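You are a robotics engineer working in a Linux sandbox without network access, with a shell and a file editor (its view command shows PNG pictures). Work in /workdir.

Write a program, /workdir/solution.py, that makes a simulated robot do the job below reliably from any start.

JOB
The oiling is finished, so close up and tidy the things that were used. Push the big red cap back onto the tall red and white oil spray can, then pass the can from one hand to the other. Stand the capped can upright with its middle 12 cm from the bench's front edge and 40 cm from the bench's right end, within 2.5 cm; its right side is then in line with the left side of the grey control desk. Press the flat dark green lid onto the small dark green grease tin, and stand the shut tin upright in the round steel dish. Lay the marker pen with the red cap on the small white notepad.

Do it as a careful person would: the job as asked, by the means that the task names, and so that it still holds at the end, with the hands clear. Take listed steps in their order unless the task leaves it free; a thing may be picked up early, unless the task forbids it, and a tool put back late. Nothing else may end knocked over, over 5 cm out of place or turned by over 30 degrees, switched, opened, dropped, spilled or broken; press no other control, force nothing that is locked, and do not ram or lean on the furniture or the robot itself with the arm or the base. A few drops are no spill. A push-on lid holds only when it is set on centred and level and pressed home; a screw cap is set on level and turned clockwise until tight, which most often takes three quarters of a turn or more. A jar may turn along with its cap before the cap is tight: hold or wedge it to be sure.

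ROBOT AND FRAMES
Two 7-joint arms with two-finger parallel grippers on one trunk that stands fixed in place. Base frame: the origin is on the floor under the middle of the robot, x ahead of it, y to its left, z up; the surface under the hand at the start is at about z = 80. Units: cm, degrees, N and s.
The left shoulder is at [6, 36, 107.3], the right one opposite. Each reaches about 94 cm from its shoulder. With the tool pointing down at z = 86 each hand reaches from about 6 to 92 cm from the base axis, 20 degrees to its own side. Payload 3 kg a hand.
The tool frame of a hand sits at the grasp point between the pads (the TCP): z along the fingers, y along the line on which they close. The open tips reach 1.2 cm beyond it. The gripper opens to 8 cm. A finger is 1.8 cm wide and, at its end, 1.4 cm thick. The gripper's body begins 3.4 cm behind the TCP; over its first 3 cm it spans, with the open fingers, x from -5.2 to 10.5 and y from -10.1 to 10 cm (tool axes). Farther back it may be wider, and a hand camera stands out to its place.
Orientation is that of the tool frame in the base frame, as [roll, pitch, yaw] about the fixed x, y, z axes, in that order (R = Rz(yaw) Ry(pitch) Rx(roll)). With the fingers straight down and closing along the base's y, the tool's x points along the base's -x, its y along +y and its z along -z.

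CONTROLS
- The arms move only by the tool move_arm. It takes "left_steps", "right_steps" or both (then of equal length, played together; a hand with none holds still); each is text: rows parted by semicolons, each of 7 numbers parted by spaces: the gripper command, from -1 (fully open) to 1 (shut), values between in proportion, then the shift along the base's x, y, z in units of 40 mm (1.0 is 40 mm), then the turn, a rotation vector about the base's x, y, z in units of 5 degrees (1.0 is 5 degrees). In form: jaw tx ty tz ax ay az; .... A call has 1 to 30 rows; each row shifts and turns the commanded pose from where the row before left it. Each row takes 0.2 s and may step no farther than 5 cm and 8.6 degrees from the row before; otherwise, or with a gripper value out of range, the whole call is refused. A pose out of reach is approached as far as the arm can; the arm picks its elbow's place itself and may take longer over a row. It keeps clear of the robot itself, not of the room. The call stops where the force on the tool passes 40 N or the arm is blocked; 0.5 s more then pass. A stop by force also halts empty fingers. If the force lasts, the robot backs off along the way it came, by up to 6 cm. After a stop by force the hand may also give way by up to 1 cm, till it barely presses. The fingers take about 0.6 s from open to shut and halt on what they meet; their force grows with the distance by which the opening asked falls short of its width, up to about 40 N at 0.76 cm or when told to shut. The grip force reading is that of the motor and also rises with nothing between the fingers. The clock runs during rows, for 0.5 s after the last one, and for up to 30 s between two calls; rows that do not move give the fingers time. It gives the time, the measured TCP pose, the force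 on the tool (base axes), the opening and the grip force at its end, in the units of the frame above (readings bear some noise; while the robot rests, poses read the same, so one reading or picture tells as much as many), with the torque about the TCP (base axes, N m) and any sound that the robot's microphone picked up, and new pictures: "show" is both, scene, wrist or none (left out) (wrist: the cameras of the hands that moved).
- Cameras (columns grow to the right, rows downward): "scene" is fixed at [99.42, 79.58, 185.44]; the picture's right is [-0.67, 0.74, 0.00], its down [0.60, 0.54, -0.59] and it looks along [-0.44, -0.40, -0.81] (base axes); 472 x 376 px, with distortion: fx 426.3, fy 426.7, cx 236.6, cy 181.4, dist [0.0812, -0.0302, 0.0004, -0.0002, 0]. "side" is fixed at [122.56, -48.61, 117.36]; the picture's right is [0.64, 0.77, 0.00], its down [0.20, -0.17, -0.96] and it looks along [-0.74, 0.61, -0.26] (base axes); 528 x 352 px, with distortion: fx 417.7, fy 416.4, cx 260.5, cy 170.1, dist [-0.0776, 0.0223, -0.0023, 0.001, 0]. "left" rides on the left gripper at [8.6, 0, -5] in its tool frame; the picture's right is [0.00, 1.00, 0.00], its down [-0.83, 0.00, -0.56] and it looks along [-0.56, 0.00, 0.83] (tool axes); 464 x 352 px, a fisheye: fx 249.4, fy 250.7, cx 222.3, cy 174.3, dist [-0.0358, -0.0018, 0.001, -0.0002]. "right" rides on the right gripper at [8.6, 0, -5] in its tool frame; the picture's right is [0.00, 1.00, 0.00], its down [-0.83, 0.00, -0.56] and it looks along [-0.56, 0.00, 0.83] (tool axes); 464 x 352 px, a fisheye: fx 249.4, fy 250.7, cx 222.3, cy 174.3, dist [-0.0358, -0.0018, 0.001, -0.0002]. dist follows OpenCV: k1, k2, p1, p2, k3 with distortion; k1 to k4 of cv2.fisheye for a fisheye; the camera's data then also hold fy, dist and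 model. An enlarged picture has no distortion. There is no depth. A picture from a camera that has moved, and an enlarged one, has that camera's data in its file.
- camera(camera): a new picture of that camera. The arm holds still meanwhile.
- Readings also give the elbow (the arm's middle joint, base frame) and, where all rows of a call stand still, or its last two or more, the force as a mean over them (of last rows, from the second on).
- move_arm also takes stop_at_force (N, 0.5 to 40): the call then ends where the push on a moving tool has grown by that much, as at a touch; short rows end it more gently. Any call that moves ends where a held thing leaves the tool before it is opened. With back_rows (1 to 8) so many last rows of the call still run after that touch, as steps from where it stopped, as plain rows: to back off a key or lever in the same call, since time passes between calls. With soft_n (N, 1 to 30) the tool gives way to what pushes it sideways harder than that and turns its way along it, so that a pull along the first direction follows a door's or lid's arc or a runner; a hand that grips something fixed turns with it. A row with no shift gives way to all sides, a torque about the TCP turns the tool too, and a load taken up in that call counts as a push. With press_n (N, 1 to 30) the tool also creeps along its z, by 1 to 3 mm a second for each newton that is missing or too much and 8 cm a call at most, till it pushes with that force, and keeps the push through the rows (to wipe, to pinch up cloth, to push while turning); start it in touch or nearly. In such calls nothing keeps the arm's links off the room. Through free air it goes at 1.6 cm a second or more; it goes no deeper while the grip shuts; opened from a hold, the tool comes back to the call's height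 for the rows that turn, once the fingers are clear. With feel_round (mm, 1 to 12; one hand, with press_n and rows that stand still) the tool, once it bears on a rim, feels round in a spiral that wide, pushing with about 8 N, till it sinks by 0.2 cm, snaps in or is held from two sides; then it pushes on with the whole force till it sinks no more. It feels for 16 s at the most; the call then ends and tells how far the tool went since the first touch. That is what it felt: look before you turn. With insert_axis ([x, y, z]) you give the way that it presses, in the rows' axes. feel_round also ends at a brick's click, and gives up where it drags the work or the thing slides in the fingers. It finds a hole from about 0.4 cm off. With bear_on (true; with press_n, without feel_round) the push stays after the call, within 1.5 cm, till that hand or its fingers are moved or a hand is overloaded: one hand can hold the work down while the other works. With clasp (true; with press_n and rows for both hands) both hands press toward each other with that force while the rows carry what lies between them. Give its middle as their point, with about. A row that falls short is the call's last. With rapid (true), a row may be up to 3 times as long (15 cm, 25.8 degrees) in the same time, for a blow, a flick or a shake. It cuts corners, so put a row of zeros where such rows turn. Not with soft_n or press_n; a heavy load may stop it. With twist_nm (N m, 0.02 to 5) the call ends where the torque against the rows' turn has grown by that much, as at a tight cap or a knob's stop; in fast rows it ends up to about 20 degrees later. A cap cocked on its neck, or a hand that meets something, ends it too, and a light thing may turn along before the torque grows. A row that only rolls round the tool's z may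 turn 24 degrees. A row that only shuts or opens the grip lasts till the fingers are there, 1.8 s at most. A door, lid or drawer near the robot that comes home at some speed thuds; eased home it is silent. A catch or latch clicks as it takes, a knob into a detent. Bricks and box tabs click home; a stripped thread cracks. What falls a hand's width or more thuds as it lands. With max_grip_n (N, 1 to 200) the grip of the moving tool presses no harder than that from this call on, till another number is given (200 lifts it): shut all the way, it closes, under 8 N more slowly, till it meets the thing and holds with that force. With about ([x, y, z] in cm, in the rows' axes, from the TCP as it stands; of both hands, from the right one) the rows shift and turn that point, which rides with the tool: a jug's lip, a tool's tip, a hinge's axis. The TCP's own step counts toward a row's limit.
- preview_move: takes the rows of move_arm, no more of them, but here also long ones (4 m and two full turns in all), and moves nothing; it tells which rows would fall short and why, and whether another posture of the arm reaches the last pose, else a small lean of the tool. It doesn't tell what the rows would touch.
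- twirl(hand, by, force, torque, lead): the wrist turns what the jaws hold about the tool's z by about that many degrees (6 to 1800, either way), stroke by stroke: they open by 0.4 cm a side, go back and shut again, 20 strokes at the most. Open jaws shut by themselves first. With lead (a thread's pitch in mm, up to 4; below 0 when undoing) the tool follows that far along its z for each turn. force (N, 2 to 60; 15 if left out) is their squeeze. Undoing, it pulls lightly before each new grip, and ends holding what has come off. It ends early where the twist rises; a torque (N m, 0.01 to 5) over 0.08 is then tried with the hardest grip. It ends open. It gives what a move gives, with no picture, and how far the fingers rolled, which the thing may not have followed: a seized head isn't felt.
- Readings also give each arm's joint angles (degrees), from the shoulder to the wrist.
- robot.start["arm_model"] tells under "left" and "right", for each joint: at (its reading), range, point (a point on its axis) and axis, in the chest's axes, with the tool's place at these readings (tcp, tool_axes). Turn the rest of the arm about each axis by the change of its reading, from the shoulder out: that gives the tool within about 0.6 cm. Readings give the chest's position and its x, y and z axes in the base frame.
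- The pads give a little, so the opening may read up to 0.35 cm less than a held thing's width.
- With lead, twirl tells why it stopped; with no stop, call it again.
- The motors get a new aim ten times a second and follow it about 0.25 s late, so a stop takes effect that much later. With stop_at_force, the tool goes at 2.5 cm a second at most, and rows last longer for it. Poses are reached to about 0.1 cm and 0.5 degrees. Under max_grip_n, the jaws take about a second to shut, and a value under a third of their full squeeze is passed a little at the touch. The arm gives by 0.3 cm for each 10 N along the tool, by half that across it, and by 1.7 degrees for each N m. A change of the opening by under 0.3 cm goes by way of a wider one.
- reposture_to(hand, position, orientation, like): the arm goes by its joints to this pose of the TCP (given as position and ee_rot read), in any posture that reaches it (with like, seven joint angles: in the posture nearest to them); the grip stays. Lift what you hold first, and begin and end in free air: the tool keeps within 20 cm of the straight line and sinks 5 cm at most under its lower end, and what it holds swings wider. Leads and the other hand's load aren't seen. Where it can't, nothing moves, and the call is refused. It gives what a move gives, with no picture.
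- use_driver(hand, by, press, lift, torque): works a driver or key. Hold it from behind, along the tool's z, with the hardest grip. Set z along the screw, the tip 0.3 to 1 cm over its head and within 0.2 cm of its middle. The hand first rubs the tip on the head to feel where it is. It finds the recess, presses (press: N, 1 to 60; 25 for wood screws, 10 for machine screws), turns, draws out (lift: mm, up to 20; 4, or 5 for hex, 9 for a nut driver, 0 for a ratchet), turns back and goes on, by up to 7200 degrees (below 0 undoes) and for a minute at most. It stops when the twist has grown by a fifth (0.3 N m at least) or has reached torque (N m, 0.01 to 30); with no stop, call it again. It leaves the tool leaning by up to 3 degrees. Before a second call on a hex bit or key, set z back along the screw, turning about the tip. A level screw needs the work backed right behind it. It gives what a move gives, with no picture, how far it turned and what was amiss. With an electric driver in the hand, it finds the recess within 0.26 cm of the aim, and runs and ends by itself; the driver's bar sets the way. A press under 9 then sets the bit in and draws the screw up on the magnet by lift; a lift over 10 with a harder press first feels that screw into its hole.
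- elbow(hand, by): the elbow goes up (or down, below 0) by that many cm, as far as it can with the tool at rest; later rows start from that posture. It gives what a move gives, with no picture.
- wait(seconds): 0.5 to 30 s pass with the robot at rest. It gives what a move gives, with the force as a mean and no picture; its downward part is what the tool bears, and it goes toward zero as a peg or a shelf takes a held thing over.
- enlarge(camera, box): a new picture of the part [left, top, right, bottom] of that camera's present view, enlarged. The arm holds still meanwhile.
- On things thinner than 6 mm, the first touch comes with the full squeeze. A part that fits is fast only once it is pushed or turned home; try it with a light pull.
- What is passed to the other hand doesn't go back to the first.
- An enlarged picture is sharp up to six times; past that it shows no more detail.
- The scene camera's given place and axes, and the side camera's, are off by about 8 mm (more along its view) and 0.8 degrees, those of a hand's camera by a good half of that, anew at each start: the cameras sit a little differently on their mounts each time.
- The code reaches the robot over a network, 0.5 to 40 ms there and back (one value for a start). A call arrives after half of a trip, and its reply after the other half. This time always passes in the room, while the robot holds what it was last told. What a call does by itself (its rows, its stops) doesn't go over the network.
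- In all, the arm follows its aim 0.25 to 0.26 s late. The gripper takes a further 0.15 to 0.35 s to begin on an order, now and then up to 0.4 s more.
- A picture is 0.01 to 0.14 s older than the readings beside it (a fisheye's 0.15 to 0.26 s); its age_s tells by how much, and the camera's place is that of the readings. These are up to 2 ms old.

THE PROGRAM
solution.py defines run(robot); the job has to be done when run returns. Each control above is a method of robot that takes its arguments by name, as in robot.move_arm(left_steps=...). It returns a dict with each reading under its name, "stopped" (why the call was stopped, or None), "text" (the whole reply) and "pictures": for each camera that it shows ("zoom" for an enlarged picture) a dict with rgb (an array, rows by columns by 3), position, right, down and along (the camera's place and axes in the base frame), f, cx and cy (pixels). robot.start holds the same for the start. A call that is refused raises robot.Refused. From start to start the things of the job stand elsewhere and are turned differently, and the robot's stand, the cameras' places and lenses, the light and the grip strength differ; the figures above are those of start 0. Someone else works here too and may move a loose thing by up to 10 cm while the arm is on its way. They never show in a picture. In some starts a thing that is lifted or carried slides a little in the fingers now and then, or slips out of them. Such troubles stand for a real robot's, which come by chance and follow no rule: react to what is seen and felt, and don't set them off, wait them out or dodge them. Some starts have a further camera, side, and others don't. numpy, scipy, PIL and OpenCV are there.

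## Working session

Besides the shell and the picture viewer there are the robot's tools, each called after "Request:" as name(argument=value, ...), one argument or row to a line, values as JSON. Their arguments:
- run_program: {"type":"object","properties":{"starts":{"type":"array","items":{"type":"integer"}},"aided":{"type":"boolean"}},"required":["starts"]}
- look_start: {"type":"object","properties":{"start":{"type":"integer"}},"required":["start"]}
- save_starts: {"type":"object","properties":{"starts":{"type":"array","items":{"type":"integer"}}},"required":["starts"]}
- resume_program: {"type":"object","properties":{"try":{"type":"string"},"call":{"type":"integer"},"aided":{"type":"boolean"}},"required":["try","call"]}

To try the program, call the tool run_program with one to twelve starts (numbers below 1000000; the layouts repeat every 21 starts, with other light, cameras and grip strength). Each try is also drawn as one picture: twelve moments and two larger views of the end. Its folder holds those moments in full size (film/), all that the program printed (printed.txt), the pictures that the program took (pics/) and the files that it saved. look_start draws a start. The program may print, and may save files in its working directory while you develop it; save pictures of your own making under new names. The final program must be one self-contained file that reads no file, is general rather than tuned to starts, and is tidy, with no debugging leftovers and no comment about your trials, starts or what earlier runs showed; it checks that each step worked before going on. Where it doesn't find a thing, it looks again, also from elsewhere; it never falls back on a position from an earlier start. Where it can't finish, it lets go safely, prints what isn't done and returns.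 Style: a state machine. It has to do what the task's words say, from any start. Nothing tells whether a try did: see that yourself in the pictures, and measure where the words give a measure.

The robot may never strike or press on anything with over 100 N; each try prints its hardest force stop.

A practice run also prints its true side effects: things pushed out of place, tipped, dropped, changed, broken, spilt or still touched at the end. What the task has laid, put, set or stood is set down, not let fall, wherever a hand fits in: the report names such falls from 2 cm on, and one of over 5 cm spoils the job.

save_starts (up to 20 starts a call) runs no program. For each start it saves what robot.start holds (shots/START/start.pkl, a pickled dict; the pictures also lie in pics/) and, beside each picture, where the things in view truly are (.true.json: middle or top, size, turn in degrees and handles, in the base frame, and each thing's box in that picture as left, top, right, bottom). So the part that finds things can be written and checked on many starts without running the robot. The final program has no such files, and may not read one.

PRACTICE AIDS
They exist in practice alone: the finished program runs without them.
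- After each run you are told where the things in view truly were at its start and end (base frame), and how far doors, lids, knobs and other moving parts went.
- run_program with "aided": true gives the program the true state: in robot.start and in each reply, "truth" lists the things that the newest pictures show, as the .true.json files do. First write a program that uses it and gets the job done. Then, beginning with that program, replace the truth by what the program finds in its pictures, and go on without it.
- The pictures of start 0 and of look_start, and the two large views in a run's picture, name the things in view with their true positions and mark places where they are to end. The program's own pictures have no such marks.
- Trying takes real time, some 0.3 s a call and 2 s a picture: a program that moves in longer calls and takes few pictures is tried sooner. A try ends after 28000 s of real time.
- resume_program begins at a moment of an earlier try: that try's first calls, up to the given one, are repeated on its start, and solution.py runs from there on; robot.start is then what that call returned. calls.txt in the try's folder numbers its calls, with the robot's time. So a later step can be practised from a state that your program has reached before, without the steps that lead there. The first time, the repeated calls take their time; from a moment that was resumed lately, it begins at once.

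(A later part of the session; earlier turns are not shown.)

```bash
cd /workdir && ls && wc -l src/*.py && cat build.sh && cat dev/exp_pass.py && cat dev/hook.py
```

```text
build.sh
dev
pics
runs
shots
solution.py
src
start0
   64 src/a_head.py
  175 src/b_world.py
  231 src/c_arm.py
  266 src/d_plan.py
  151 src/e_view.py
  248 src/f_find.py
  266 src/g_place.py
  358 src/h_job.py
 1759 total
#!/bin/bash
cd /workdir; cat src/*.py $1 > solution.py; python3 -c "import ast;ast.parse(open('solution.py').read())"

def _exp_close(s,arm,name,thing):
    if not (name=='can' and arm is s.right): return Job.close(s,arm,name,thing)
    left,right=s.arms; R=s.robot
    across=right.axes[:,1]*np.sign(right.axes[0,1])
    def heard(): return R.last.get('heard') or ''
    for mode in ('gentle','soft','fast'):
      for want in (0.0,0.3,-0.3,0.55):
        point=left.position+(left.position[2]-right.position[2])*left.axes[:,2]+want*across
        for k in range(8):
            off=(point-right.position)@across
            if abs(off)<0.05: break
            right.play([np.r_[0.7*off*across,0,0,0]])
        right.opening=0.0; t=R.last['t']
        o={'gentle':dict(max_grip_n=5),'soft':dict(max_grip_n=5,soft_n=1),'fast':dict(max_grip_n=200)}[mode]
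        right.rest(1 if mode!='soft' else 12,**o); h=heard(); t=R.last['t']-t
        right.rest(3); F1=right.force@across; w1=right.width; h+='|'+heard()
        right.rest(4,max_grip_n=200); h+='|'+heard()
        msg='%s off %.2f (%d) t%.1f w%.2f F%.1f -> w%.2f F%.1f %s'%(mode,want-off,k,t,w1,F1,right.width,right.force@across,h)
        if 'pop' in h:
            z=left.position[2]; left.snapped=False; start=left.pose
            for f in (10,20,30):
                left.rest(8,press_n=f,insert_axis=[0,0,-1]); msg+=' press %d dz %.2f %s'%(f,left.position[2]-z,heard())
                if left.snapped: break
            left.rest(4); right.rest(4); msg+=' after Fz %.1f %.1f %s'%(left.force[2],right.force[2],heard())
            if not left.snapped: print(msg); raise SystemExit
        right.aim=right.position,right.axes if mode=='soft' else right.aim[1]
        right.set_opening(8.0); print(msg,heard())
        left.rest(3)
        if left.force[2]>-1.5: print('can gone',left.force); raise SystemExit
    raise SystemExit
DevJob.close=_exp_close
_run=run
def run(robot):
    try: _run(robot)
    except SystemExit: pass


# ======================= development only =======================
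import pickle,sys,traceback,time
TN={'penetrating oil can':'can','lid':'cap','grease tin':'tin','grease tin lid':'lid','marker pen':'pen','pad of test records':'pad','steel parts dish':'dish','front of the bench':'bench'}
LOG=[]; TRUTH={}; CALLS=[]
def where():
    f=sys._getframe(2); names=[]
    while f and len(names)<6:
        if f.f_code.co_name not in('play','run','rest','picture','look','<lambda>','<genexpr>','put_away','<module>'): names.append(f.f_code.co_name)
        if f.f_code.co_name=='run': break
        f=f.f_back
    return '/'.join(names[::-1])
class Spy:
    def __init__(s,r): s.r=r; s.start=r.start; s.Refused=r.Refused; s.last=r.start; s.n=0; s.note(r.start); s.job=None
    def note(s,rep):
        s.seen={TN[t['name']]:t for t in rep.get('truth') or [] if t['name'] in TN}; TRUTH.update(s.seen)
    def move_arm(s,**k):
        rep=s.r.move_arm(**k); s.last=rep; s.n+=1
        h='left' if 'left_steps' in k else 'right'
        opt={a:b for a,b in k.items() if 'steps' not in a and a!='insert_axis'}
        CALLS.append('%d t%.1f %s %s n%d %s -> %s %s w%.2f F%s T%s j%s %s %s'%(s.n,rep['t'],where(),h[0],k[h+'_steps'].count(';')+1,opt or '',rep[h+'_position'],rep[h+'_ee_rot'],rep[h+'_gripper_width'],rep.get(h+'_mean force',rep[h+'_wrist_force']),rep[h+'_wrist_torque'],np.round(rep[h+'_joint angles']).astype(int).tolist(),str(rep['stopped'] or '').replace('the force on the tool changed by as much as was asked','touch').split('; the commanded')[0],{a:b for a,b in rep.items() if a not in s.start and 'mean' not in a and a not in('truth','stops so far') and 'joints allow' not in a and 'stopped in' not in a} or ''))
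        return rep
    def elbow(s,**k):
        h=k['hand']; b=s.last; s.n+=1
        try: rep=s.last=s.r.elbow(**k)
        except s.Refused as e: CALLS.append('%d elbow REFUSED %s'%(s.n,e)); raise
        CALLS.append('%d t%.1f elbow %s %s -> %s %s %s j%s %s %s'%(s.n,rep['t'],h[0],b[h+'_elbow'],rep[h+'_elbow'],rep[h+'_position'],rep[h+'_ee_rot'],np.round(rep[h+'_joint angles']).astype(int).tolist(),rep['stopped'],{a:b for a,b in rep.items() if a not in s.start and a not in('truth','stops so far')} or ''))
        return rep
    def enlarge(s,**k):
        rep=s.r.enlarge(**k); s.note(rep); s.n+=1
        p=dict(rep['pictures']['zoom']); p['rgb']=cv2.imencode('.png',p['rgb'])[1]
        arm=getattr(s.job,k['camera']); held=arm.load and arm.load.carried(arm.pose)
        LOG.append(dict(n=s.n,tag=where(),cam=k['camera'],box=k['box'],pic=p,truth=s.seen,shift=arm.camera_shift,held=held and held.__dict__,things={n:t.__dict__ for n,t in s.job.things.items()},bench=s.job.bench and s.job.bench.__dict__,last={a:b for a,b in s.last.items() if a not in('pictures','truth','text')}))
        CALLS.append('%d pic %s %s'%(s.n,k['camera'],where()))
        if held and arm.load.name in s.seen:
            t=s.seen[arm.load.name]; d=np.array([*(np.array(t['centre'][:2])-held.xy),t['foot_top_z'][0]-held.floor])
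            CALLS[-1]+=' held err %s tilt %s'%(d.round(2),t['tilt'])
            if 'lid'==arm.load.name and 'tin' in s.seen: CALLS[-1]+=' true off %s'%(np.array(s.seen['tin']['centre'])-t['centre'])[:2].round(2)
        return rep
def dump():
    pickle.dump(LOG,open('log.pkl','wb')); open('trace.txt','w').write('\n'.join(CALLS))
_flo=find_lid_offset
def find_lid_offset(*a):
    r=_flo(*a); CALLS.append(CALLS[-1].split()[0]+'   offset %s'%(None if r is None else r.round(2))); return r
_pr=plan_route
def plan_route(arm,goal,*a):
    t=time.process_time(); r=_pr(arm,goal,*a)
    if arm.load: CALLS.append(CALLS[-1].split()[0]+'   route %s %.1fs '%(arm.load.name,time.process_time()-t)+' '.join('(%.0f %.0f h%.1f)'%(p[0],p[1],arm.load.carried(p).floor-80) for p in [arm.pose,*r]))
    return r
class DevJob(Job):
    def recognise(s,views,sought,find):
        missing=super().recognise(views,sought,find); out=[]
        for n in s.things:
            if n in TRUTH and not any(a.load and a.load.name==n for a in s.arms):
                t=TRUTH[n]; d=s.things[n].xy-t['centre'][:2]
                if n in sought or np.hypot(*d)>1: out.append('%s %s%s'%(n,d.round(2),(' tilt %s'%t['tilt'] if t['tilt']>8 else '')+(' LYING %.0f'%s.things[n].yaw if s.things[n].toppled and s.things[n].lying else '')+(' slope %.0f'%s.things[n].slope if s.things[n].slope else '')+' UPTURNED'*s.things[n].upturned+' PERCHED'*s.things[n].perched))
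                if np.hypot(*d)>1 and n in s.robot.seen: print('   off',s.robot.n,n,d.round(1),t['centre'],t['tilt'])
        CALLS.append('%d   seen %s missing %s'%(s.robot.n,', '.join(out),missing))
        return missing
    def draw_back(s):
        print('   at call',s.robot.n); return super().draw_back()
def run(robot):
    try:
        spy=Spy(robot); j=spy.job=DevJob(spy); j.run()
        if j.bench and 'bench' in TRUTH: CALLS.append('999 bench err %s'%np.round([j.bench.x-TRUTH['bench']['top'][0]+14.2,j.bench.y-TRUTH['bench']['top'][1]+80,j.bench.yaw],2))
    finally: dump()
```

```bash
cd /workdir && cat src/a_head.py src/b_world.py src/c_arm.py
```

```text
"""Caps the oil can, passes it on and stands it; shuts the grease tin and
stands it in the dish; lays the marker pen on the notepad.

Lengths are in cm, angles in degrees, forces in N.  A pose of a hand is
[x, y, z, yaw, pitch]: at yaw 0 and pitch 0 the fingers point down and close
along the base's y; pitch turns the hand about the closing line, which thus
always stays level.
"""
import math
from dataclasses import dataclass, replace

import cv2
import numpy as np
from scipy.spatial.transform import Rotation

BENCH = 80.0                    # height of the bench top
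CAN_PLACE = (12.0, 40.0)        # from the bench's front edge and right end
WORK_DEPTH = 28.0               # the equipment begins this far from the front edge
WORK_LENGTH = 105.0
UP = np.array([0.0, 0.0, 1.0])
CAMERA_PLACE = np.array([8.6, 0.0, -5.03])      # in the tool frame
CAMERA_LOOK = np.array([-0.562, 0.0, 0.827])


class Setback(Exception):
    """A step did not work; the job goes on from a new look at the bench."""


def heading(yaw):
    """The level unit vector of that yaw."""
    return np.array([math.cos(math.radians(yaw)), math.sin(math.radians(yaw)), 0.0])


def wrapped(angle, period=360.0):
    return (angle + period / 2) % period - period / 2


def unit(v):
    return v / (np.linalg.norm(v, axis=-1, keepdims=True) + 1e-12)


def ramp(value, low, high):
    return np.clip((value - low) / (high - low), 0, 1)


def tool_axes(poses):
    turn = Rotation.from_euler("yz", np.asarray(poses)[..., [4, 3]], degrees=True)
    return turn.as_matrix() @ np.diag([-1.0, 1.0, -1.0])


def raised(pose, by):
    return pose + [0.0, 0.0, by, 0.0, 0.0]


def at_height(pose, z):
    return raised(pose, z - pose[2])


def retreat(poses):
    """Where an open hand goes to leave a thing: back along its fingers and, if it lies on its side, on and up."""
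    back = -tool_axes(poses)[..., 2] @ np.eye(3, 5)
    return raised(poses + 7 * back, 0.5), raised(poses + 15 * back, 14.5)


# --------------------------------------------------------------- the things

@dataclass(frozen=True)
class Solid:
    """An upright prism whose plan is a rectangle with a rounded border; a hollow one is a bowl."""
    x: float
    y: float
    yaw: float
    half_length: float
    half_width: float
    border: float
    top: float
    hollow: bool = False

    def distance(self, points):
        c, s, _ = heading(self.yaw)
        dx, dy = points[..., 0] - self.x, points[..., 1] - self.y
        u = np.abs(c * dx + s * dy) - self.half_length
        v = np.abs(c * dy - s * dx) - self.half_width
        aside = outside(u, v) - self.border
        if self.hollow:
            aside = np.maximum(aside, -aside - 0.3 - DISH_FLARE * np.maximum(self.top - points[..., 2], 0))
        return outside(aside, points[..., 2] - self.top)


def outside(a, b):
    """Signed distance from the quadrant a < 0, b < 0."""
    return np.hypot(np.maximum(a, 0), np.maximum(b, 0)) + np.minimum(np.maximum(a, b), 0)


@dataclass(frozen=True)
class Kind:
    radius: float
    length: float               # along its axis
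    grip: float = 0.0           # how far over its foot it is picked up when it stands upright

    @property
    def squat(self):
        return self.length < 4 * self.radius

    @property
    def turn_grip(self):
        """How far from its foot it is held to be stood up."""
        return self.length - 1.0 if self.squat else 9.5


KINDS = {
    "can": Kind(3.3, 16.2), "capped can": Kind(3.3, 17.6, 15.2), "cap": Kind(3.3, 4.55, 2.1),
    "tin": Kind(2.25, 5.0, 2.6), "shut tin": Kind(2.35, 5.25, 4.8), "lid": Kind(2.35, 0.9, 1.38),
    "pen": Kind(0.9, 13.5), "dish": Kind(7.5, 4.2), "pad": Kind(3.8, 12.7),
}
PAD_THICKNESS = 0.8
DISH_FLOOR = 1.4
DISH_FLARE = 0.43               # how its wall leans outward


@dataclass(frozen=True)
class Thing:
    """Where a thing is: its middle, what it rests on, and how it is turned.

    Lying, its top points along yaw, and upward by slope if that end is propped up on something.
    """
    kind: str
    x: float
    y: float
    yaw: float = 0.0
    lying: bool = False
    upturned: bool = False
    floor: float = BENCH
    slope: float = 0.0

    @property
    def size(self):
        return KINDS[self.kind]

    @property
    def xy(self):
        return np.array([self.x, self.y])

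    @property
    def spot(self):
        return np.array([self.x, self.y, self.yaw, self.slope])

    @property
    def height(self):
        if self.kind == "pad":
            return PAD_THICKNESS
        if self.lying:
            return 2 * self.size.radius + self.size.length * abs(math.sin(math.radians(self.slope)))
        return self.size.length

    @property
    def grip(self):
        """How far over its floor the TCP holds it."""
        if self.lying:
            return self.height / 2 + 0.65
        return self.size.length - 1.2 if self.upturned else self.size.grip

    @property
    def toppled(self):
        return self.upturned or (self.lying and self.kind not in ("pen", "pad"))

    @property
    def perched(self):
        """Whether it is a cap or lid that rests on its base."""
        return self.kind in ("cap", "lid") and self.floor > BENCH + 3

    def at(self, xy, **changes):
        return replace(self, x=float(xy[0]), y=float(xy[1]), **changes)

    def gap(self, xy):
        return float(np.linalg.norm(self.xy - np.asarray(xy)[:2]))

    def is_like(self, other):
        """Whether it rests as the other does, and about there."""
        return (self.lying, self.upturned) == (other.lying, other.upturned) and self.gap(other.xy) < 1.2

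    def turn_from(self, other):
        """By how much it lies turned against the other, whichever way round."""
        return wrapped(self.yaw - other.yaw, 180) if self.lying else 0.0

    def pointing_as(self, known):
        """The ends of a squat thing look alike, so one that still lies there is taken to point as it did."""
        if self.size.squat and self.lying and known.lying and self.gap(known.xy) < 4:
            return replace(self, yaw=known.yaw + self.turn_from(known))
        return self

    def solid(self):
        top, radius = self.floor + self.height, self.size.radius
        if self.lying:
            return Solid(self.x, self.y, self.yaw, self.size.length / 2, radius, 0.0, top)
        return Solid(self.x, self.y, 0.0, 0.0, 0.0, radius, top, self.kind == "dish")

    def footprint(self, margin=0.0):
        """Points round its foot."""
        solid = self.solid()
        along, across = heading(solid.yaw), heading(solid.yaw + 90)
        turn = np.linspace(0, 2 * np.pi, 24, endpoint=False)[:, None]
        c, s = np.cos(turn), np.sin(turn)
        u = np.clip(1.42 * c, -1, 1) * solid.half_length + c * (solid.border + margin)
        v = np.clip(1.42 * s, -1, 1) * solid.half_width + s * (solid.border + margin)
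        return np.array([self.x, self.y, self.floor]) + u * along + v * across

    def hull(self, margin):
        foot = self.footprint(margin)
        return np.vstack([foot - margin * UP, foot + (self.height + margin) * UP])


@dataclass(frozen=True)
class Bench:
    """The front right corner of the bench, and the way that leads inward from its front edge."""
    x: float
    y: float
    yaw: float

    def to_base(self, depth, length):
        return (np.array([self.x, self.y]) + np.multiply.outer(depth, heading(self.yaw)[:2])
                + np.multiply.outer(length, heading(self.yaw + 90)[:2]))

    def to_bench(self, xy):
        offset = np.asarray(xy)[..., :2] - [self.x, self.y]
        return offset @ heading(self.yaw)[:2], offset @ heading(self.yaw + 90)[:2]

    def block(self, depths, lengths, height):
        x, y = self.to_base(np.mean(depths), np.mean(lengths))
        return Solid(x, y, self.yaw, np.ptp(depths) / 2, np.ptp(lengths) / 2, 0.0, BENCH + height)

    def equipment(self):
        """Bounds of the trays, terminals, cables and machines behind the work area, and of the cabinet beside it."""
        return [self.block((29.5, 80), (-5, 45), 1.8), self.block((35, 80), (-5, 45), 3.4),
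                self.block((31, 80), (45, 160), 5.2), self.block((33, 80), (66, 86), 8.5),
                self.block((37, 80), (34, 160), 8.0), self.block((42, 80), (-5, 160), 34.0),
                self.block((26, 90), (-90, -16), 25.0)]


# ----------------------------------------------------------------- the arms

def box_points(xs, ys, zs, step=2.2):
    """Points on the faces of a box, as balls [x, y, z, radius] of no size."""
    ticks = [np.linspace(a, b, math.ceil((b - a) / step) + 1) for a, b in (xs, ys, zs)]
    grid = np.stack(np.meshgrid(*ticks), -1).reshape(-1, 3)
    on_face = ((grid == grid.min(0)) | (grid == grid.max(0))).any(1)
    return np.pad(grid[on_face], ((0, 0), (0, 1)))


HAND_BALLS = np.vstack([
    box_points((-3.2, 3.2), (-10.1, 10.1), (-9.0, -3.4), 2.9),
    box_points((-5.2, -4.2), (-4.0, 4.0), (-9.0, -3.6), 2.9),
    box_points((5.0, 10.5), (-2.5, 2.5), (-8.0, -3.6), 2.9),
    [[0, 0, -back, 5.0] for back in (12, 16, 20, 23)],
    [[-4.6, side, -13, 2.6] for side in (-4.6, 4.6)],
])
FOREARM_BALLS = np.array([      # inward along the wrist's hinge, back toward the elbow, radius
    [-2, 0, 5.4], [1.5, 0, 5.4], [5.5, 0, 5.6], [9, 0, 5.7], [9, 7, 4.5], [7, 15, 5.0], [1, 24, 6.5]])


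def finger_balls(opening):
    """The fingers, and their tips once more where they are about to grip."""
    return np.array([[0, side * (opening / 2 + out), z, radius] for side in (-1, 1)
                     for out, z, radius in ((0.7, 0.5, 0.8), (1.0, -1.0, 1.0), (1.5, -2.6, 1.2), (0.0, 0.5, 0.6))])


class Linkage:
    """The kinematics of an arm, for many postures at once."""

    def __init__(self, start, side):
        model, chest = start["arm_model"][side], np.array(start["chest position"])
        frame = np.array(start["chest axes"])
        self.angles = np.radians(model["at"])
        self.limits = np.radians(model["range"])
        self.points = np.array(model["point"]) @ frame + chest
        self.axes = unit(np.array(model["axis"]) @ frame)
        self.tcp = np.array(model["tcp"]) @ frame + chest
        self.tool = (np.array(model["tool_axes"]) @ frame).T

    def forward(self, joints):
        turn, shift = np.tile(np.eye(3), (len(joints), 1, 1)), np.zeros((len(joints), 3))
        points, axes = [], []
        for point, axis, angle in zip(self.points, self.axes, (joints - self.angles).T):
            points.append(turn @ point + shift)
            axes.append(turn @ axis)
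            turn = turn @ Rotation.from_rotvec(angle[:, None] * axis).as_matrix()
            shift = points[-1] - turn @ point
        return turn @ self.tcp + shift, turn @ self.tool, np.stack(points, 1), np.stack(axes, 1)

    def follow(self, joints, poses, rounds):
        """Joint angles that come nearer to the poses, and by how many cm they still miss."""
        wanted = tool_axes(poses)
        for left in range(rounds, -1, -1):
            tcp, tool, points, axes = self.forward(joints)
            twist = Rotation.from_matrix(wanted @ tool.transpose(0, 2, 1)).as_rotvec()
            error = np.hstack([(poses[:, :3] - tcp) / 30, twist])
            if not left:
                return joints, 30 * np.linalg.norm(error, axis=1)
            effect = np.concatenate([np.cross(axes, tcp[:, None] - points) / 30, axes], 2)
            damped = effect.transpose(0, 2, 1) @ effect + 1e-3 * np.eye(6)
            step = (effect @ np.linalg.solve(damped, error[..., None]))[..., 0]
            step /= np.maximum(1, np.abs(step).max(1, keepdims=True) / 0.6)
            joints = np.clip(joints + step, *self.limits.T)

    def slack(self, joints):
        """Degrees left to the nearest joint stop, or to a stretched elbow."""
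        to_stop = np.minimum(joints - self.limits[:, 0], self.limits[:, 1] - joints).min(1)
        return np.minimum(np.degrees(to_stop), np.degrees(joints[:, 3]) - 36)

    def forearm_balls(self, joints, outward):
        _, _, points, axes = self.forward(joints)
        elbow, wrist, hinge = points[:, 3], points[:, 5], -outward * axes[:, 5]
        back = unit(elbow - wrist)
        return wrist[:, None] + FOREARM_BALLS[:, :2] @ np.stack([hinge, back], 1), FOREARM_BALLS[:, 2]


class Arm:
    """One arm: where it is, what it would clear, and how it moves."""

    def __init__(self, robot, side):
        self.robot, self.side = robot, side
        self.outward = 1.0 if side == "left" else -1.0
        self.linkage = Linkage(robot.start, side)
        self.yaws = -self.outward * np.arange(-90.0, 226.0, 15.0)
        self.home = np.array([42.0, self.outward * 46, BENCH + 30, 0.0, 0.0])
        self.camera_shift = np.zeros(3)
        self.opening = 8.0
        self.load = None
        self.snapped = False
        self.missed_aims = []
        self.pose = np.zeros(5)
        self.read(robot.start)
        self.aim = self.position, self.axes

    def read(self, reply):
        self.position = np.array(reply[self.side + "_position"], float)
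        self.axes = Rotation.from_euler("xyz", reply[self.side + "_ee_rot"], degrees=True).as_matrix()
        self.joints = np.radians(reply[self.side + "_joint angles"])
        self.width = reply[self.side + "_gripper_width"]
        self.force = np.array(reply.get(self.side + "_mean force", reply[self.side + "_wrist_force"]))
        self.snapped |= "snap" in str(reply.get("heard"))
        yaw = math.degrees(math.atan2(-self.axes[0, 1], self.axes[1, 1]))
        pitch = math.degrees(math.atan2(self.axes[2, 0], -self.axes[2, 2]))
        self.pose = np.r_[self.position, self.pose[3] + wrapped(yaw - self.pose[3]), pitch]
        return reply

    def survey(self, poses, solids, opening=8.0, load=None):
        """For poses of any shape: the room round the arm, and its joints' slack.  A load needs half the room."""
        flat = poses.reshape(-1, 5)
        joints = np.tile(self.joints, (len(flat), 1))
        for part in (0.2, 0.4, 0.6, 0.8):
            joints, _ = self.linkage.follow(joints, self.pose + part * (flat - self.pose), 1)
        joints, miss = self.linkage.follow(joints, flat, 5)
        slack = np.where(miss < 0.3, self.linkage.slack(joints), -20 - miss)

        def in_base(points):
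            return flat[:, None, :3] + points @ tool_axes(flat).transpose(0, 2, 1)

        balls = np.vstack([HAND_BALLS, finger_balls(opening)])
        forearm, forearm_radii = self.linkage.forearm_balls(joints, self.outward)
        centres, radii = np.hstack([forearm, in_base(balls[:, :3])]), np.r_[forearm_radii, balls[:, 3]]
        body = len(forearm_radii) + len(HAND_BALLS)
        rooms = [(centres[:, :body, 2] - radii[:body]).min(1) - BENCH]
        rooms += [(solid.distance(centres) - radii).min(1) for solid in solids]
        if load:
            foot = in_base(load.foot())
            rooms += [2 * solid.distance(foot).min(1) for solid in solids]
        return np.min(rooms, 0).reshape(poses.shape[:-1]), slack.reshape(poses.shape[:-1])

    def play(self, steps, **options):
        """Plays rows [shift in cm, turn in degrees] from the last aim; returns the last reply."""
        jaw = 1 - self.opening / 4
        rows = [" ".join(f"{v:.5f}" for v in (jaw, *step[:3] / 4, *step[3:] / 5)) for step in steps]
        for first in range(0, len(rows), 24):           # under half a turn a call, so that the yaw can be followed
            text = "; ".join(rows[first:first + 24])
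            reply = self.read(self.robot.move_arm(**{self.side + "_steps": text}, **options))
            if reply["stopped"]:
                break
        position, axes = self.aim
        for step in steps:
            position, axes = position + step[:3], Rotation.from_rotvec(step[3:], degrees=True).as_matrix() @ axes
        self.aim = (self.position, self.axes) if reply["stopped"] or "press_n" in options else (position, axes)
        if self.load and self.width < self.load.width - 1.0:
            lost, self.load = self.load, None
            raise Setback(f"the {lost.name} slipped out of the {self.side} hand")
        return reply

    def rest(self, rows, **options):
        return self.play(np.zeros((rows, 6)), **options)

    def halt(self):
        self.rest(1)
        self.aim = self.position, self.axes

    def steps(self, poses, pace):
        """Rows that lead straight from pose to pose, with a halt at each corner."""
        steps, before, axes = [], np.r_[self.aim[0], self.pose[3:]], self.aim[1]
        lean = Rotation.from_matrix(tool_axes(before) @ axes.T).as_rotvec(degrees=True)
        if np.linalg.norm(lean) > 1.5:
            count = math.ceil(np.linalg.norm(lean) / 7.0)
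            steps, axes = [np.r_[0, 0, 0, lean / count]] * count + [np.zeros(6)], tool_axes(before)
        for pose in poses:
            change = pose - before
            if steps and np.abs(change).max() < 0.05:
                continue
            count = math.ceil(max(np.linalg.norm(change[:3]) / pace, np.linalg.norm(change[3:]) / 7.0, 1))
            for after in tool_axes(np.linspace(before, pose, count + 1)[1:]):
                steps.append(np.r_[change[:3] / count, Rotation.from_matrix(after @ axes.T).as_rotvec(degrees=True)])
                axes = after
            steps.append(np.zeros(6))
            before = pose
        return np.array(steps[:-1])

    def error(self, pose):
        turn = Rotation.from_matrix(tool_axes(pose) @ self.axes.T).as_rotvec(degrees=True)
        return np.r_[pose[:3] - self.position, turn]

    def move(self, *poses, pace=4.0):
        """Goes through the poses in free air."""
        for _ in range(3):
            steps = self.steps(poses, min(pace, 2.0) if self.load else pace)
            stopped = self.play(steps)["stopped"]
            error, poses = self.error(poses[-1]), poses[-1:]
            if stopped or (np.linalg.norm(error[:3]) < 0.4 and np.linalg.norm(error[3:]) < 1.5):
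                break
            self.aim = self.position, self.axes
        if stopped or np.linalg.norm(error[:3]) > 3 or np.linalg.norm(error[3:]) > 10:
            self.missed_aims.append(poses[-1])
            raise Setback(f"the {self.side} arm fell short of its aim: {stopped or 'out of reach'}")

    def settle(self, pose, within):
        """Takes out the little by which the arm stays off its aim."""
        for _ in range(4):
            error = self.error(pose)
            if np.linalg.norm(error[:3]) < within and np.linalg.norm(error[3:]) < 0.7:
                break
            self.play([0.7 * error])

    def feel(self, shift, force, pace=0.5):
        """Shifts slowly; tells whether it met something on the way."""
        count = max(1, math.ceil(np.linalg.norm(shift) / pace))
        return bool(self.play(np.tile(np.r_[shift / count, 0, 0, 0], (count, 1)), stop_at_force=force)["stopped"])

    def descend(self, pose):
        """Goes down to the pose, on guard against anything that has been put in the way."""
        self.move(at_height(pose, self.position[2]))
        if self.feel((pose[2] - self.position[2]) * UP, 5.0):
            self.missed_aims.append(pose)
            raise Setback(f"the {self.side} hand met something on its way down")

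    def creep(self, pose, pace, force):
        """Sinks to the pose in short steps, steering onto the plumb line through it, till it meets that force."""
        self.rest(2)
        idle = self.force[2]
        for _ in range(math.ceil((self.position[2] - pose[2]) / pace) + 3):
            error = self.error(pose)
            if self.force[2] > idle + force or error[2] > -0.1:
                break
            self.play([np.r_[0.8 * error[:2], -pace, 0, 0, 0]])

    def lift_elbow(self):
        """Undoes the swing to the side that the elbow takes on, move by move."""
        self.read(self.robot.elbow(hand=self.side, by=20))
        self.aim = self.position, self.axes

    def set_opening(self, opening):
        self.opening = opening
        self.rest(1)
```

```bash
cd /workdir && cat src/h_job.py
```

```text
# ------------------------------------------------------------------ the job

LEEWAY = {"can": 1.5, "tin": 2.5, "pen": 2.5}


class Job(Workplace):
    """A state machine: each state is a method that returns the next one."""

    def __init__(self, robot):
        super().__init__(robot)
        self.passed = False
        self.patience = 14
        self.handy_at = {}

    def run(self):
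        after_trouble = {self.draw_back: self.put_back, self.put_back: self.release, self.release: self.resume}
        state = self.survey
        while state:
            try:
                state = state()
            except (Setback, self.robot.Refused) as trouble:
                print(f"{state.__name__}: {trouble}")
                self.patience -= 4 if state == self.survey else 1
                state = after_trouble.get(state, self.draw_back)

    # ---- what is to be done

    def target(self, name):
        """The thing as it is to end."""
        if name == "can":
            return Thing("capped can", *self.bench.to_base(*CAN_PLACE))
        base = self.things[BASE_OF[name]]
        return self.things[name].at(base.xy, yaw=base.yaw, floor=base.floor + SEAT_OF[name])

    def is_placed(self, name):
        """Whether the thing is in its place, and still where a hand has set it down."""
        thing = self.things.get(name)
        return (thing is not None and not thing.toppled and thing.gap(self.set_at[name]) < 1.2
                and thing.gap(self.target(name).xy) < LEEWAY[name])

    def steps_left(self):
        steps = (("cap" not in self.loose, self.cap_can, "push the cap onto the can"),
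                 (self.passed, self.pass_can, "pass the can to the other hand"),
                 (self.passed and self.is_placed("can"), self.stand_can, "stand the can in its place"),
                 ("lid" not in self.loose, self.shut_tin, "press the lid onto the tin"),
                 ("lid" not in self.loose and self.is_placed("tin"), self.stow_tin, "stand the tin in the dish"),
                 (self.is_placed("pen"), self.lay_pen, "lay the pen on the notepad"))
        return [(state, words) for done, state, words in steps if not done]

    def toppled(self):
        return [name for name, thing in self.things.items() if thing.toppled]

    def hands_for(self, name):
        """What has been passed on does not go back to the first hand."""
        return [self.right] if name == "can" and self.passed else self.arms

    def plan(self, name, thing=None, solids=None):
        """The transfer that takes the thing to its target."""
        solids = solids or self.solids
        arms = [self.left] if name == "cap" else self.hands_for(name)
        steepest = {"cap": 8, "lid": 16, "tin": 16}.get(name, 26)
        return plan_transfer(arms, thing or self.things[name], self.target(name), solids(name),
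                             solids(name, BASE_OF.get(name)), steepest)

    def hemmed_in(self):
        """A thing still to be handled that has too little room where it is, with its rating; else None."""
        for name in self.toppled() or ("cap", "tin", "lid", "pen"):
            if name not in self.loose or (name in LEEWAY and "lid" not in self.loose and self.is_placed(name)):
                continue
            thing = self.things[name]
            if thing.perched:           # it may sit tilted; on the bench it lies level
                return name, LEAST_RATING
            if thing.gap(self.handy_at.get(name, NOWHERE)) > 1.5:
                rating = self.prospect(name, thing)
                if rating < FAIR_RATING:
                    return name, rating
                self.handy_at[name] = thing.xy
        return None

    # ---- states

    def survey(self):
        if not self.bench:
            self.measure_bench()
        self.look_round()
        self.handy_at = {}
        return self.decide

    def decide(self):
        steps = self.steps_left()
        if not steps:
            return self.review
        if self.hemmed_in():
            return self.make_room
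        return self.turn_over if self.toppled() else steps[0][0]

    def turn_over(self):
        """Turns a thing that has toppled toward upright."""
        name = self.toppled()[0]
        spots = self.free_spots(name, replace(self.things[name], lying=False))[:80:2]
        arm = self.pick(name, lambda: plan_turn(self.hands_for(name), self.things[name], spots, self.solids(name)))
        thing = arm.load.thing
        _, before, after = plan_turned_place(arm, thing, arm.pose[4], spots, self.solids())
        self.travel(arm, before)
        arm.move(raised(after, TURN_HEIGHT))
        if name == "lid":
            arm.descend(after)
            self.let_go(arm, opening_for(thing))
        else:
            turned = thing.at(after, yaw=after[3] + 180, lying=thing.upturned, upturned=False, floor=BENCH + 0.8)
            arm.load = replace(arm.load, thing=turned, pose=after)
            self.lower(arm, BENCH)
        self.withdraw(arm)
        self.patience -= 1
        return self.resume

    def make_room(self):
        """Moves aside a thing that the can, standing in its place, or something else would hem in."""
        name, rating = self.hemmed_in()

        def plan(spot):
            return plan_transfer(self.hands_for(name), self.things[name], spot, self.solids(name), None, 26)

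        best, least = None, rating + 0.3
        on_the_spot = plan(self.things[name]).rating
        for spot in self.free_spots(name, self.things[name]):
            rating = self.prospect(name, spot)
            if rating > least and plan(spot).rating > max(LEAST_RATING, on_the_spot - 0.5):
                best, least = spot, rating
                if rating > GOOD_RATING + 0.3:
                    break
        if best:
            self.put(self.pick(name, lambda: plan(best)), best)
        elif self.things[name].perched:
            raise Setback(f"there is no room to lay down the {name}")
        self.handy_at[name] = self.things[name].xy
        return self.decide

    def cap_can(self):
        arm = self.pick("cap", lambda: self.plan("cap"))
        place = self.bring(arm, "cap")
        arm.move(raised(place, arm.load.play + 2.0))
        arm.creep(raised(place, -0.3), 0.35, 3.0)
        if not self.press_on(arm, (10, 20, 30), place[2]):
            raise Setback("the cap did not snap onto the can")
        self.join("cap", arm, "capped can")
        return self.decide

    def pass_can(self):
        left, right = self.arms
        target = self.target("can")
        self.pick("can", lambda: plan_transfer([left], self.things["can"], target, self.solids("can"), None, 0))
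        _, grip = plan_side_grip(right, target.xy, self.solids())
        lift, back = left.load.play + CARRY_HEIGHT, np.r_[heading(grip[3]), 0, 0]
        self.travel(left, raised(left.load.pose_for(target, grip[3]), lift))
        right.opening = 8.0
        self.travel(right, raised(grip + 14 * back, lift + 4))
        right.move(raised(grip + 6 * back, lift))
        left.rest(4)
        if left.force[2] > -1.5:
            raise Setback("the can does not hang from its cap")
        if right.feel(-6 * back[:3], 5.0):
            raise Setback("the right hand met something on its way to the can")
        self.close(right, "can", left.load.carried(left.pose))
        self.let_go(left, 8.0)
        self.passed = True
        left.move(raised(left.pose, 5.0))
        self.park(left)
        return self.stand_can

    def stand_can(self):
        arm = self.right
        if arm.load:
            self.lower(arm, BENCH)
            self.withdraw(arm)
            self.look_again(arm, "can")
            self.park(arm)
        else:
            self.put(self.pick("can", lambda: self.plan("can")), self.target("can"))
        return self.decide

    def shut_tin(self):
        arm = self.pick("lid", lambda: self.plan("lid"))
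        self.bring(arm, "lid")
        if not any(self.seat_lid(arm) for _ in range(3)):
            raise Setback("the lid did not snap onto the tin")
        self.join("lid", arm, "shut tin")
        return self.decide

    def stow_tin(self):
        return self.put_away("tin")

    def lay_pen(self):
        return self.put_away("pen")

    def review(self):
        """Looks whether all is as it should be."""
        self.look_round()
        if not self.steps_left():
            return self.finish
        self.patience -= 3
        return self.decide if self.patience > 0 else self.give_up

    def finish(self):
        for arm in self.arms:
            self.park(arm)
        print("The job is done.")
        return None

    def draw_back(self):
        """After a setback, first the empty hands go clear."""
        for arm in self.arms:
            arm.halt()
            if not arm.load and arm.position[2] < BENCH + 21:
                arm.set_opening(min(8.0, max(arm.opening, arm.width + 1.2)))
                self.withdraw(arm)
        return self.put_back

    def put_back(self):
        for arm in self.arms:
            if arm.load and arm.pose[4] < 45:
                arm.move(raised(arm.pose, arm.load.play + 1.5))
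                self.put(arm, self.things[arm.load.name])
        return self.release

    def release(self):
        """What could not be put back is lowered till it rests, right where it is."""
        for arm in self.arms:
            if arm.load:
                arm.halt()
                thing = arm.load.carried(arm.pose)
                arm.feel((BENCH - 0.5 - thing.floor) * UP, 3.0, pace=0.25)
                self.things[arm.load.name] = replace(thing, floor=BENCH)
                self.let_go(arm, opening_for(thing))
                self.withdraw(arm)
        return self.resume

    def resume(self):
        return self.survey if self.patience > 0 else self.give_up

    def give_up(self):
        print("Not done: " + "; ".join(words for _, words in self.steps_left()))
        return None

    # ---- parts of states

    def prospect(self, name, thing):
        """How well the thing could be handled there, once the can stands in its place."""
        if thing.toppled:
            return min(max(turning_grips(arm, way, self.solids(name))[1].max() for arm in self.hands_for(name))
                       for way in (thing, replace(thing, yaw=thing.yaw + 180)))
        if name == "cap":
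            return self.plan(name, thing).rating
        can = self.target("can")

        def solids(*without):
            return self.solids("can", "cap", *without) + [can.solid()]

        rating = self.plan(name, thing, solids).rating
        if not self.passed:
            rating = min(rating, plan_side_grip(self.right, can.xy, [thing.solid()])[0],
                         can.solid().distance(thing.footprint()).min() - 1.0)
        if thing.kind == "tin":
            lid = Thing("lid", thing.x, thing.y, floor=thing.floor + SEAT_OF["lid"])
            rating = min(rating, plan_transfer(self.arms, lid, lid, solids("tin", "lid")).rating)
        return rating

    def free_spots(self, name, thing):
        """The thing at places where it is well apart from all else, the handiest first."""
        can = self.target("can")
        solids = [replace(solid, hollow=False) for solid in self.solids(name)] + [can.solid()]
        spots = [thing.at(self.bench.to_base(depth, length), yaw=self.bench.yaw + yaw, floor=BENCH)
                 for depth in np.arange(5.0, 25.0, 3.0) for length in np.arange(8.0, 98.0, 3.0)
                 for yaw in ((0, 90) if thing.lying else (0,))]
        spots = [spot for spot in spots if self.bench.to_bench(spot.footprint())[0].min() > 2.5
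                 and min(solid.distance(spot.footprint()).min() for solid in solids) > 3.0]
        if name != "can" and not self.passed:
            paths = bent_paths(self.things["can"].xy, can.xy, BENDS)
            ways = [paths[path_risks(paths, can, self.solids("can", "cap", "lid", name), self.bench).argmin()]]
            if name != "cap" and "cap" in self.things:
                ways.append(np.linspace(self.things["cap"].xy, self.things["can"].xy, 9))
            spots = [spot for spot in spots if min(map(spot.gap, np.vstack(ways))) > spot.size.radius + 5.0]

        def risk(start, goal, solids):
            return path_risks(bent_paths(start.xy, goal.xy, BENDS[::7]), thing, solids, self.bench).min()

        later = self.solids(name, BASE_OF.get(name), "can", "cap")
        if name != "can":
            later.append(replace(can.solid(), border=7.0))
        return sorted(spots, key=lambda spot: 8 * risk(thing, spot, self.solids(name))
                      + 3 * risk(spot, self.target(name), later) + 4 * max(0.0, 18 - spot.gap(can.xy)))

    def bring(self, arm, name):
        """Carries the thing to just over its base; returns the pose that puts it there."""
        for _ in range(4):
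            base = self.things[BASE_OF[name]]
            place = plan_place(arm, self.target(name), self.solids(BASE_OF[name]))
            self.travel(arm, at_height(place, arm.load.height_over(base.floor + base.height + 1.2)))
            if self.look_again(arm, BASE_OF[name]) < 1.0:
                return arm.load.pose_for(self.target(name), place[3])
        raise Setback(f"the {BASE_OF[name]} does not keep still")

    def put_away(self, name):
        arm = self.pick(name, lambda: self.plan(name))
        arm.move(at_height(self.bring(arm, name), arm.pose[2]))
        self.set_down(arm, self.target(name).floor)
        return self.decide

    def press_on(self, arm, forces, home):
        """Presses ever harder, for the hand to sink to home; tells whether it snapped on, else it draws back."""
        touch = arm.pose
        for force in forces:
            arm.rest(8, press_n=force, insert_axis=[0, 0, -1])
            tilting = home + 0.35 < arm.position[2] < touch[2] - 0.15
            if arm.snapped or tilting:
                break
        if not arm.snapped:
            arm.move(raised(touch, 2.2))
            if arm.snapped:                     # at the last moment, so that its base has come along
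                arm.feel(-3.5 * UP, 3.0, pace=0.25)
        return arm.snapped

    def seat_lid(self, arm):
        """Centres the lid over the tin by sight and presses it on; tells whether it snapped home."""
        tin = self.things["tin"]
        rim = tin.floor + tin.height
        place = arm.load.pose_for(replace(tin, floor=rim), arm.pose[3])
        arm.move(raised(place, 1.0))
        offset = find_lid_offset(self.picture(arm, CLOSE_BOX), arm.load.carried(arm.pose), tin)
        if offset is not None:
            place[:2] = arm.position[:2] + offset
        arm.creep(raised(place, -0.9), 0.16, 2.5)
        touch = arm.pose
        has_slid = touch[2] > place[2] + 0.2    # which misleads the eye
        if self.press_on(arm, () if has_slid else (6, 12, 18, 26), place[2] - 0.65):
            return True
        arm.load = replace(arm.load, thing=replace(arm.load.carried(touch), floor=rim), pose=touch)
        self.look_again(arm, "tin")
        return False

    def join(self, name, arm, kind):
        """Lets go of the cap or lid that has become part of its base."""
        base = BASE_OF[name]
        self.things[base] = self.things[base].at(arm.load.carried(arm.pose).xy, kind=kind)
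        self.loose.remove(name)
        del self.things[name]
        self.let_go(arm, opening_for(self.things[base], 1.6))
        self.rise(arm, base)

    def withdraw(self, arm):
        back, up = retreat(arm.pose)
        arm.move(back, pace=1.5)
        if arm.pose[4] > 45:
            arm.move(up)


def run(robot):
    Job(robot).run()
```

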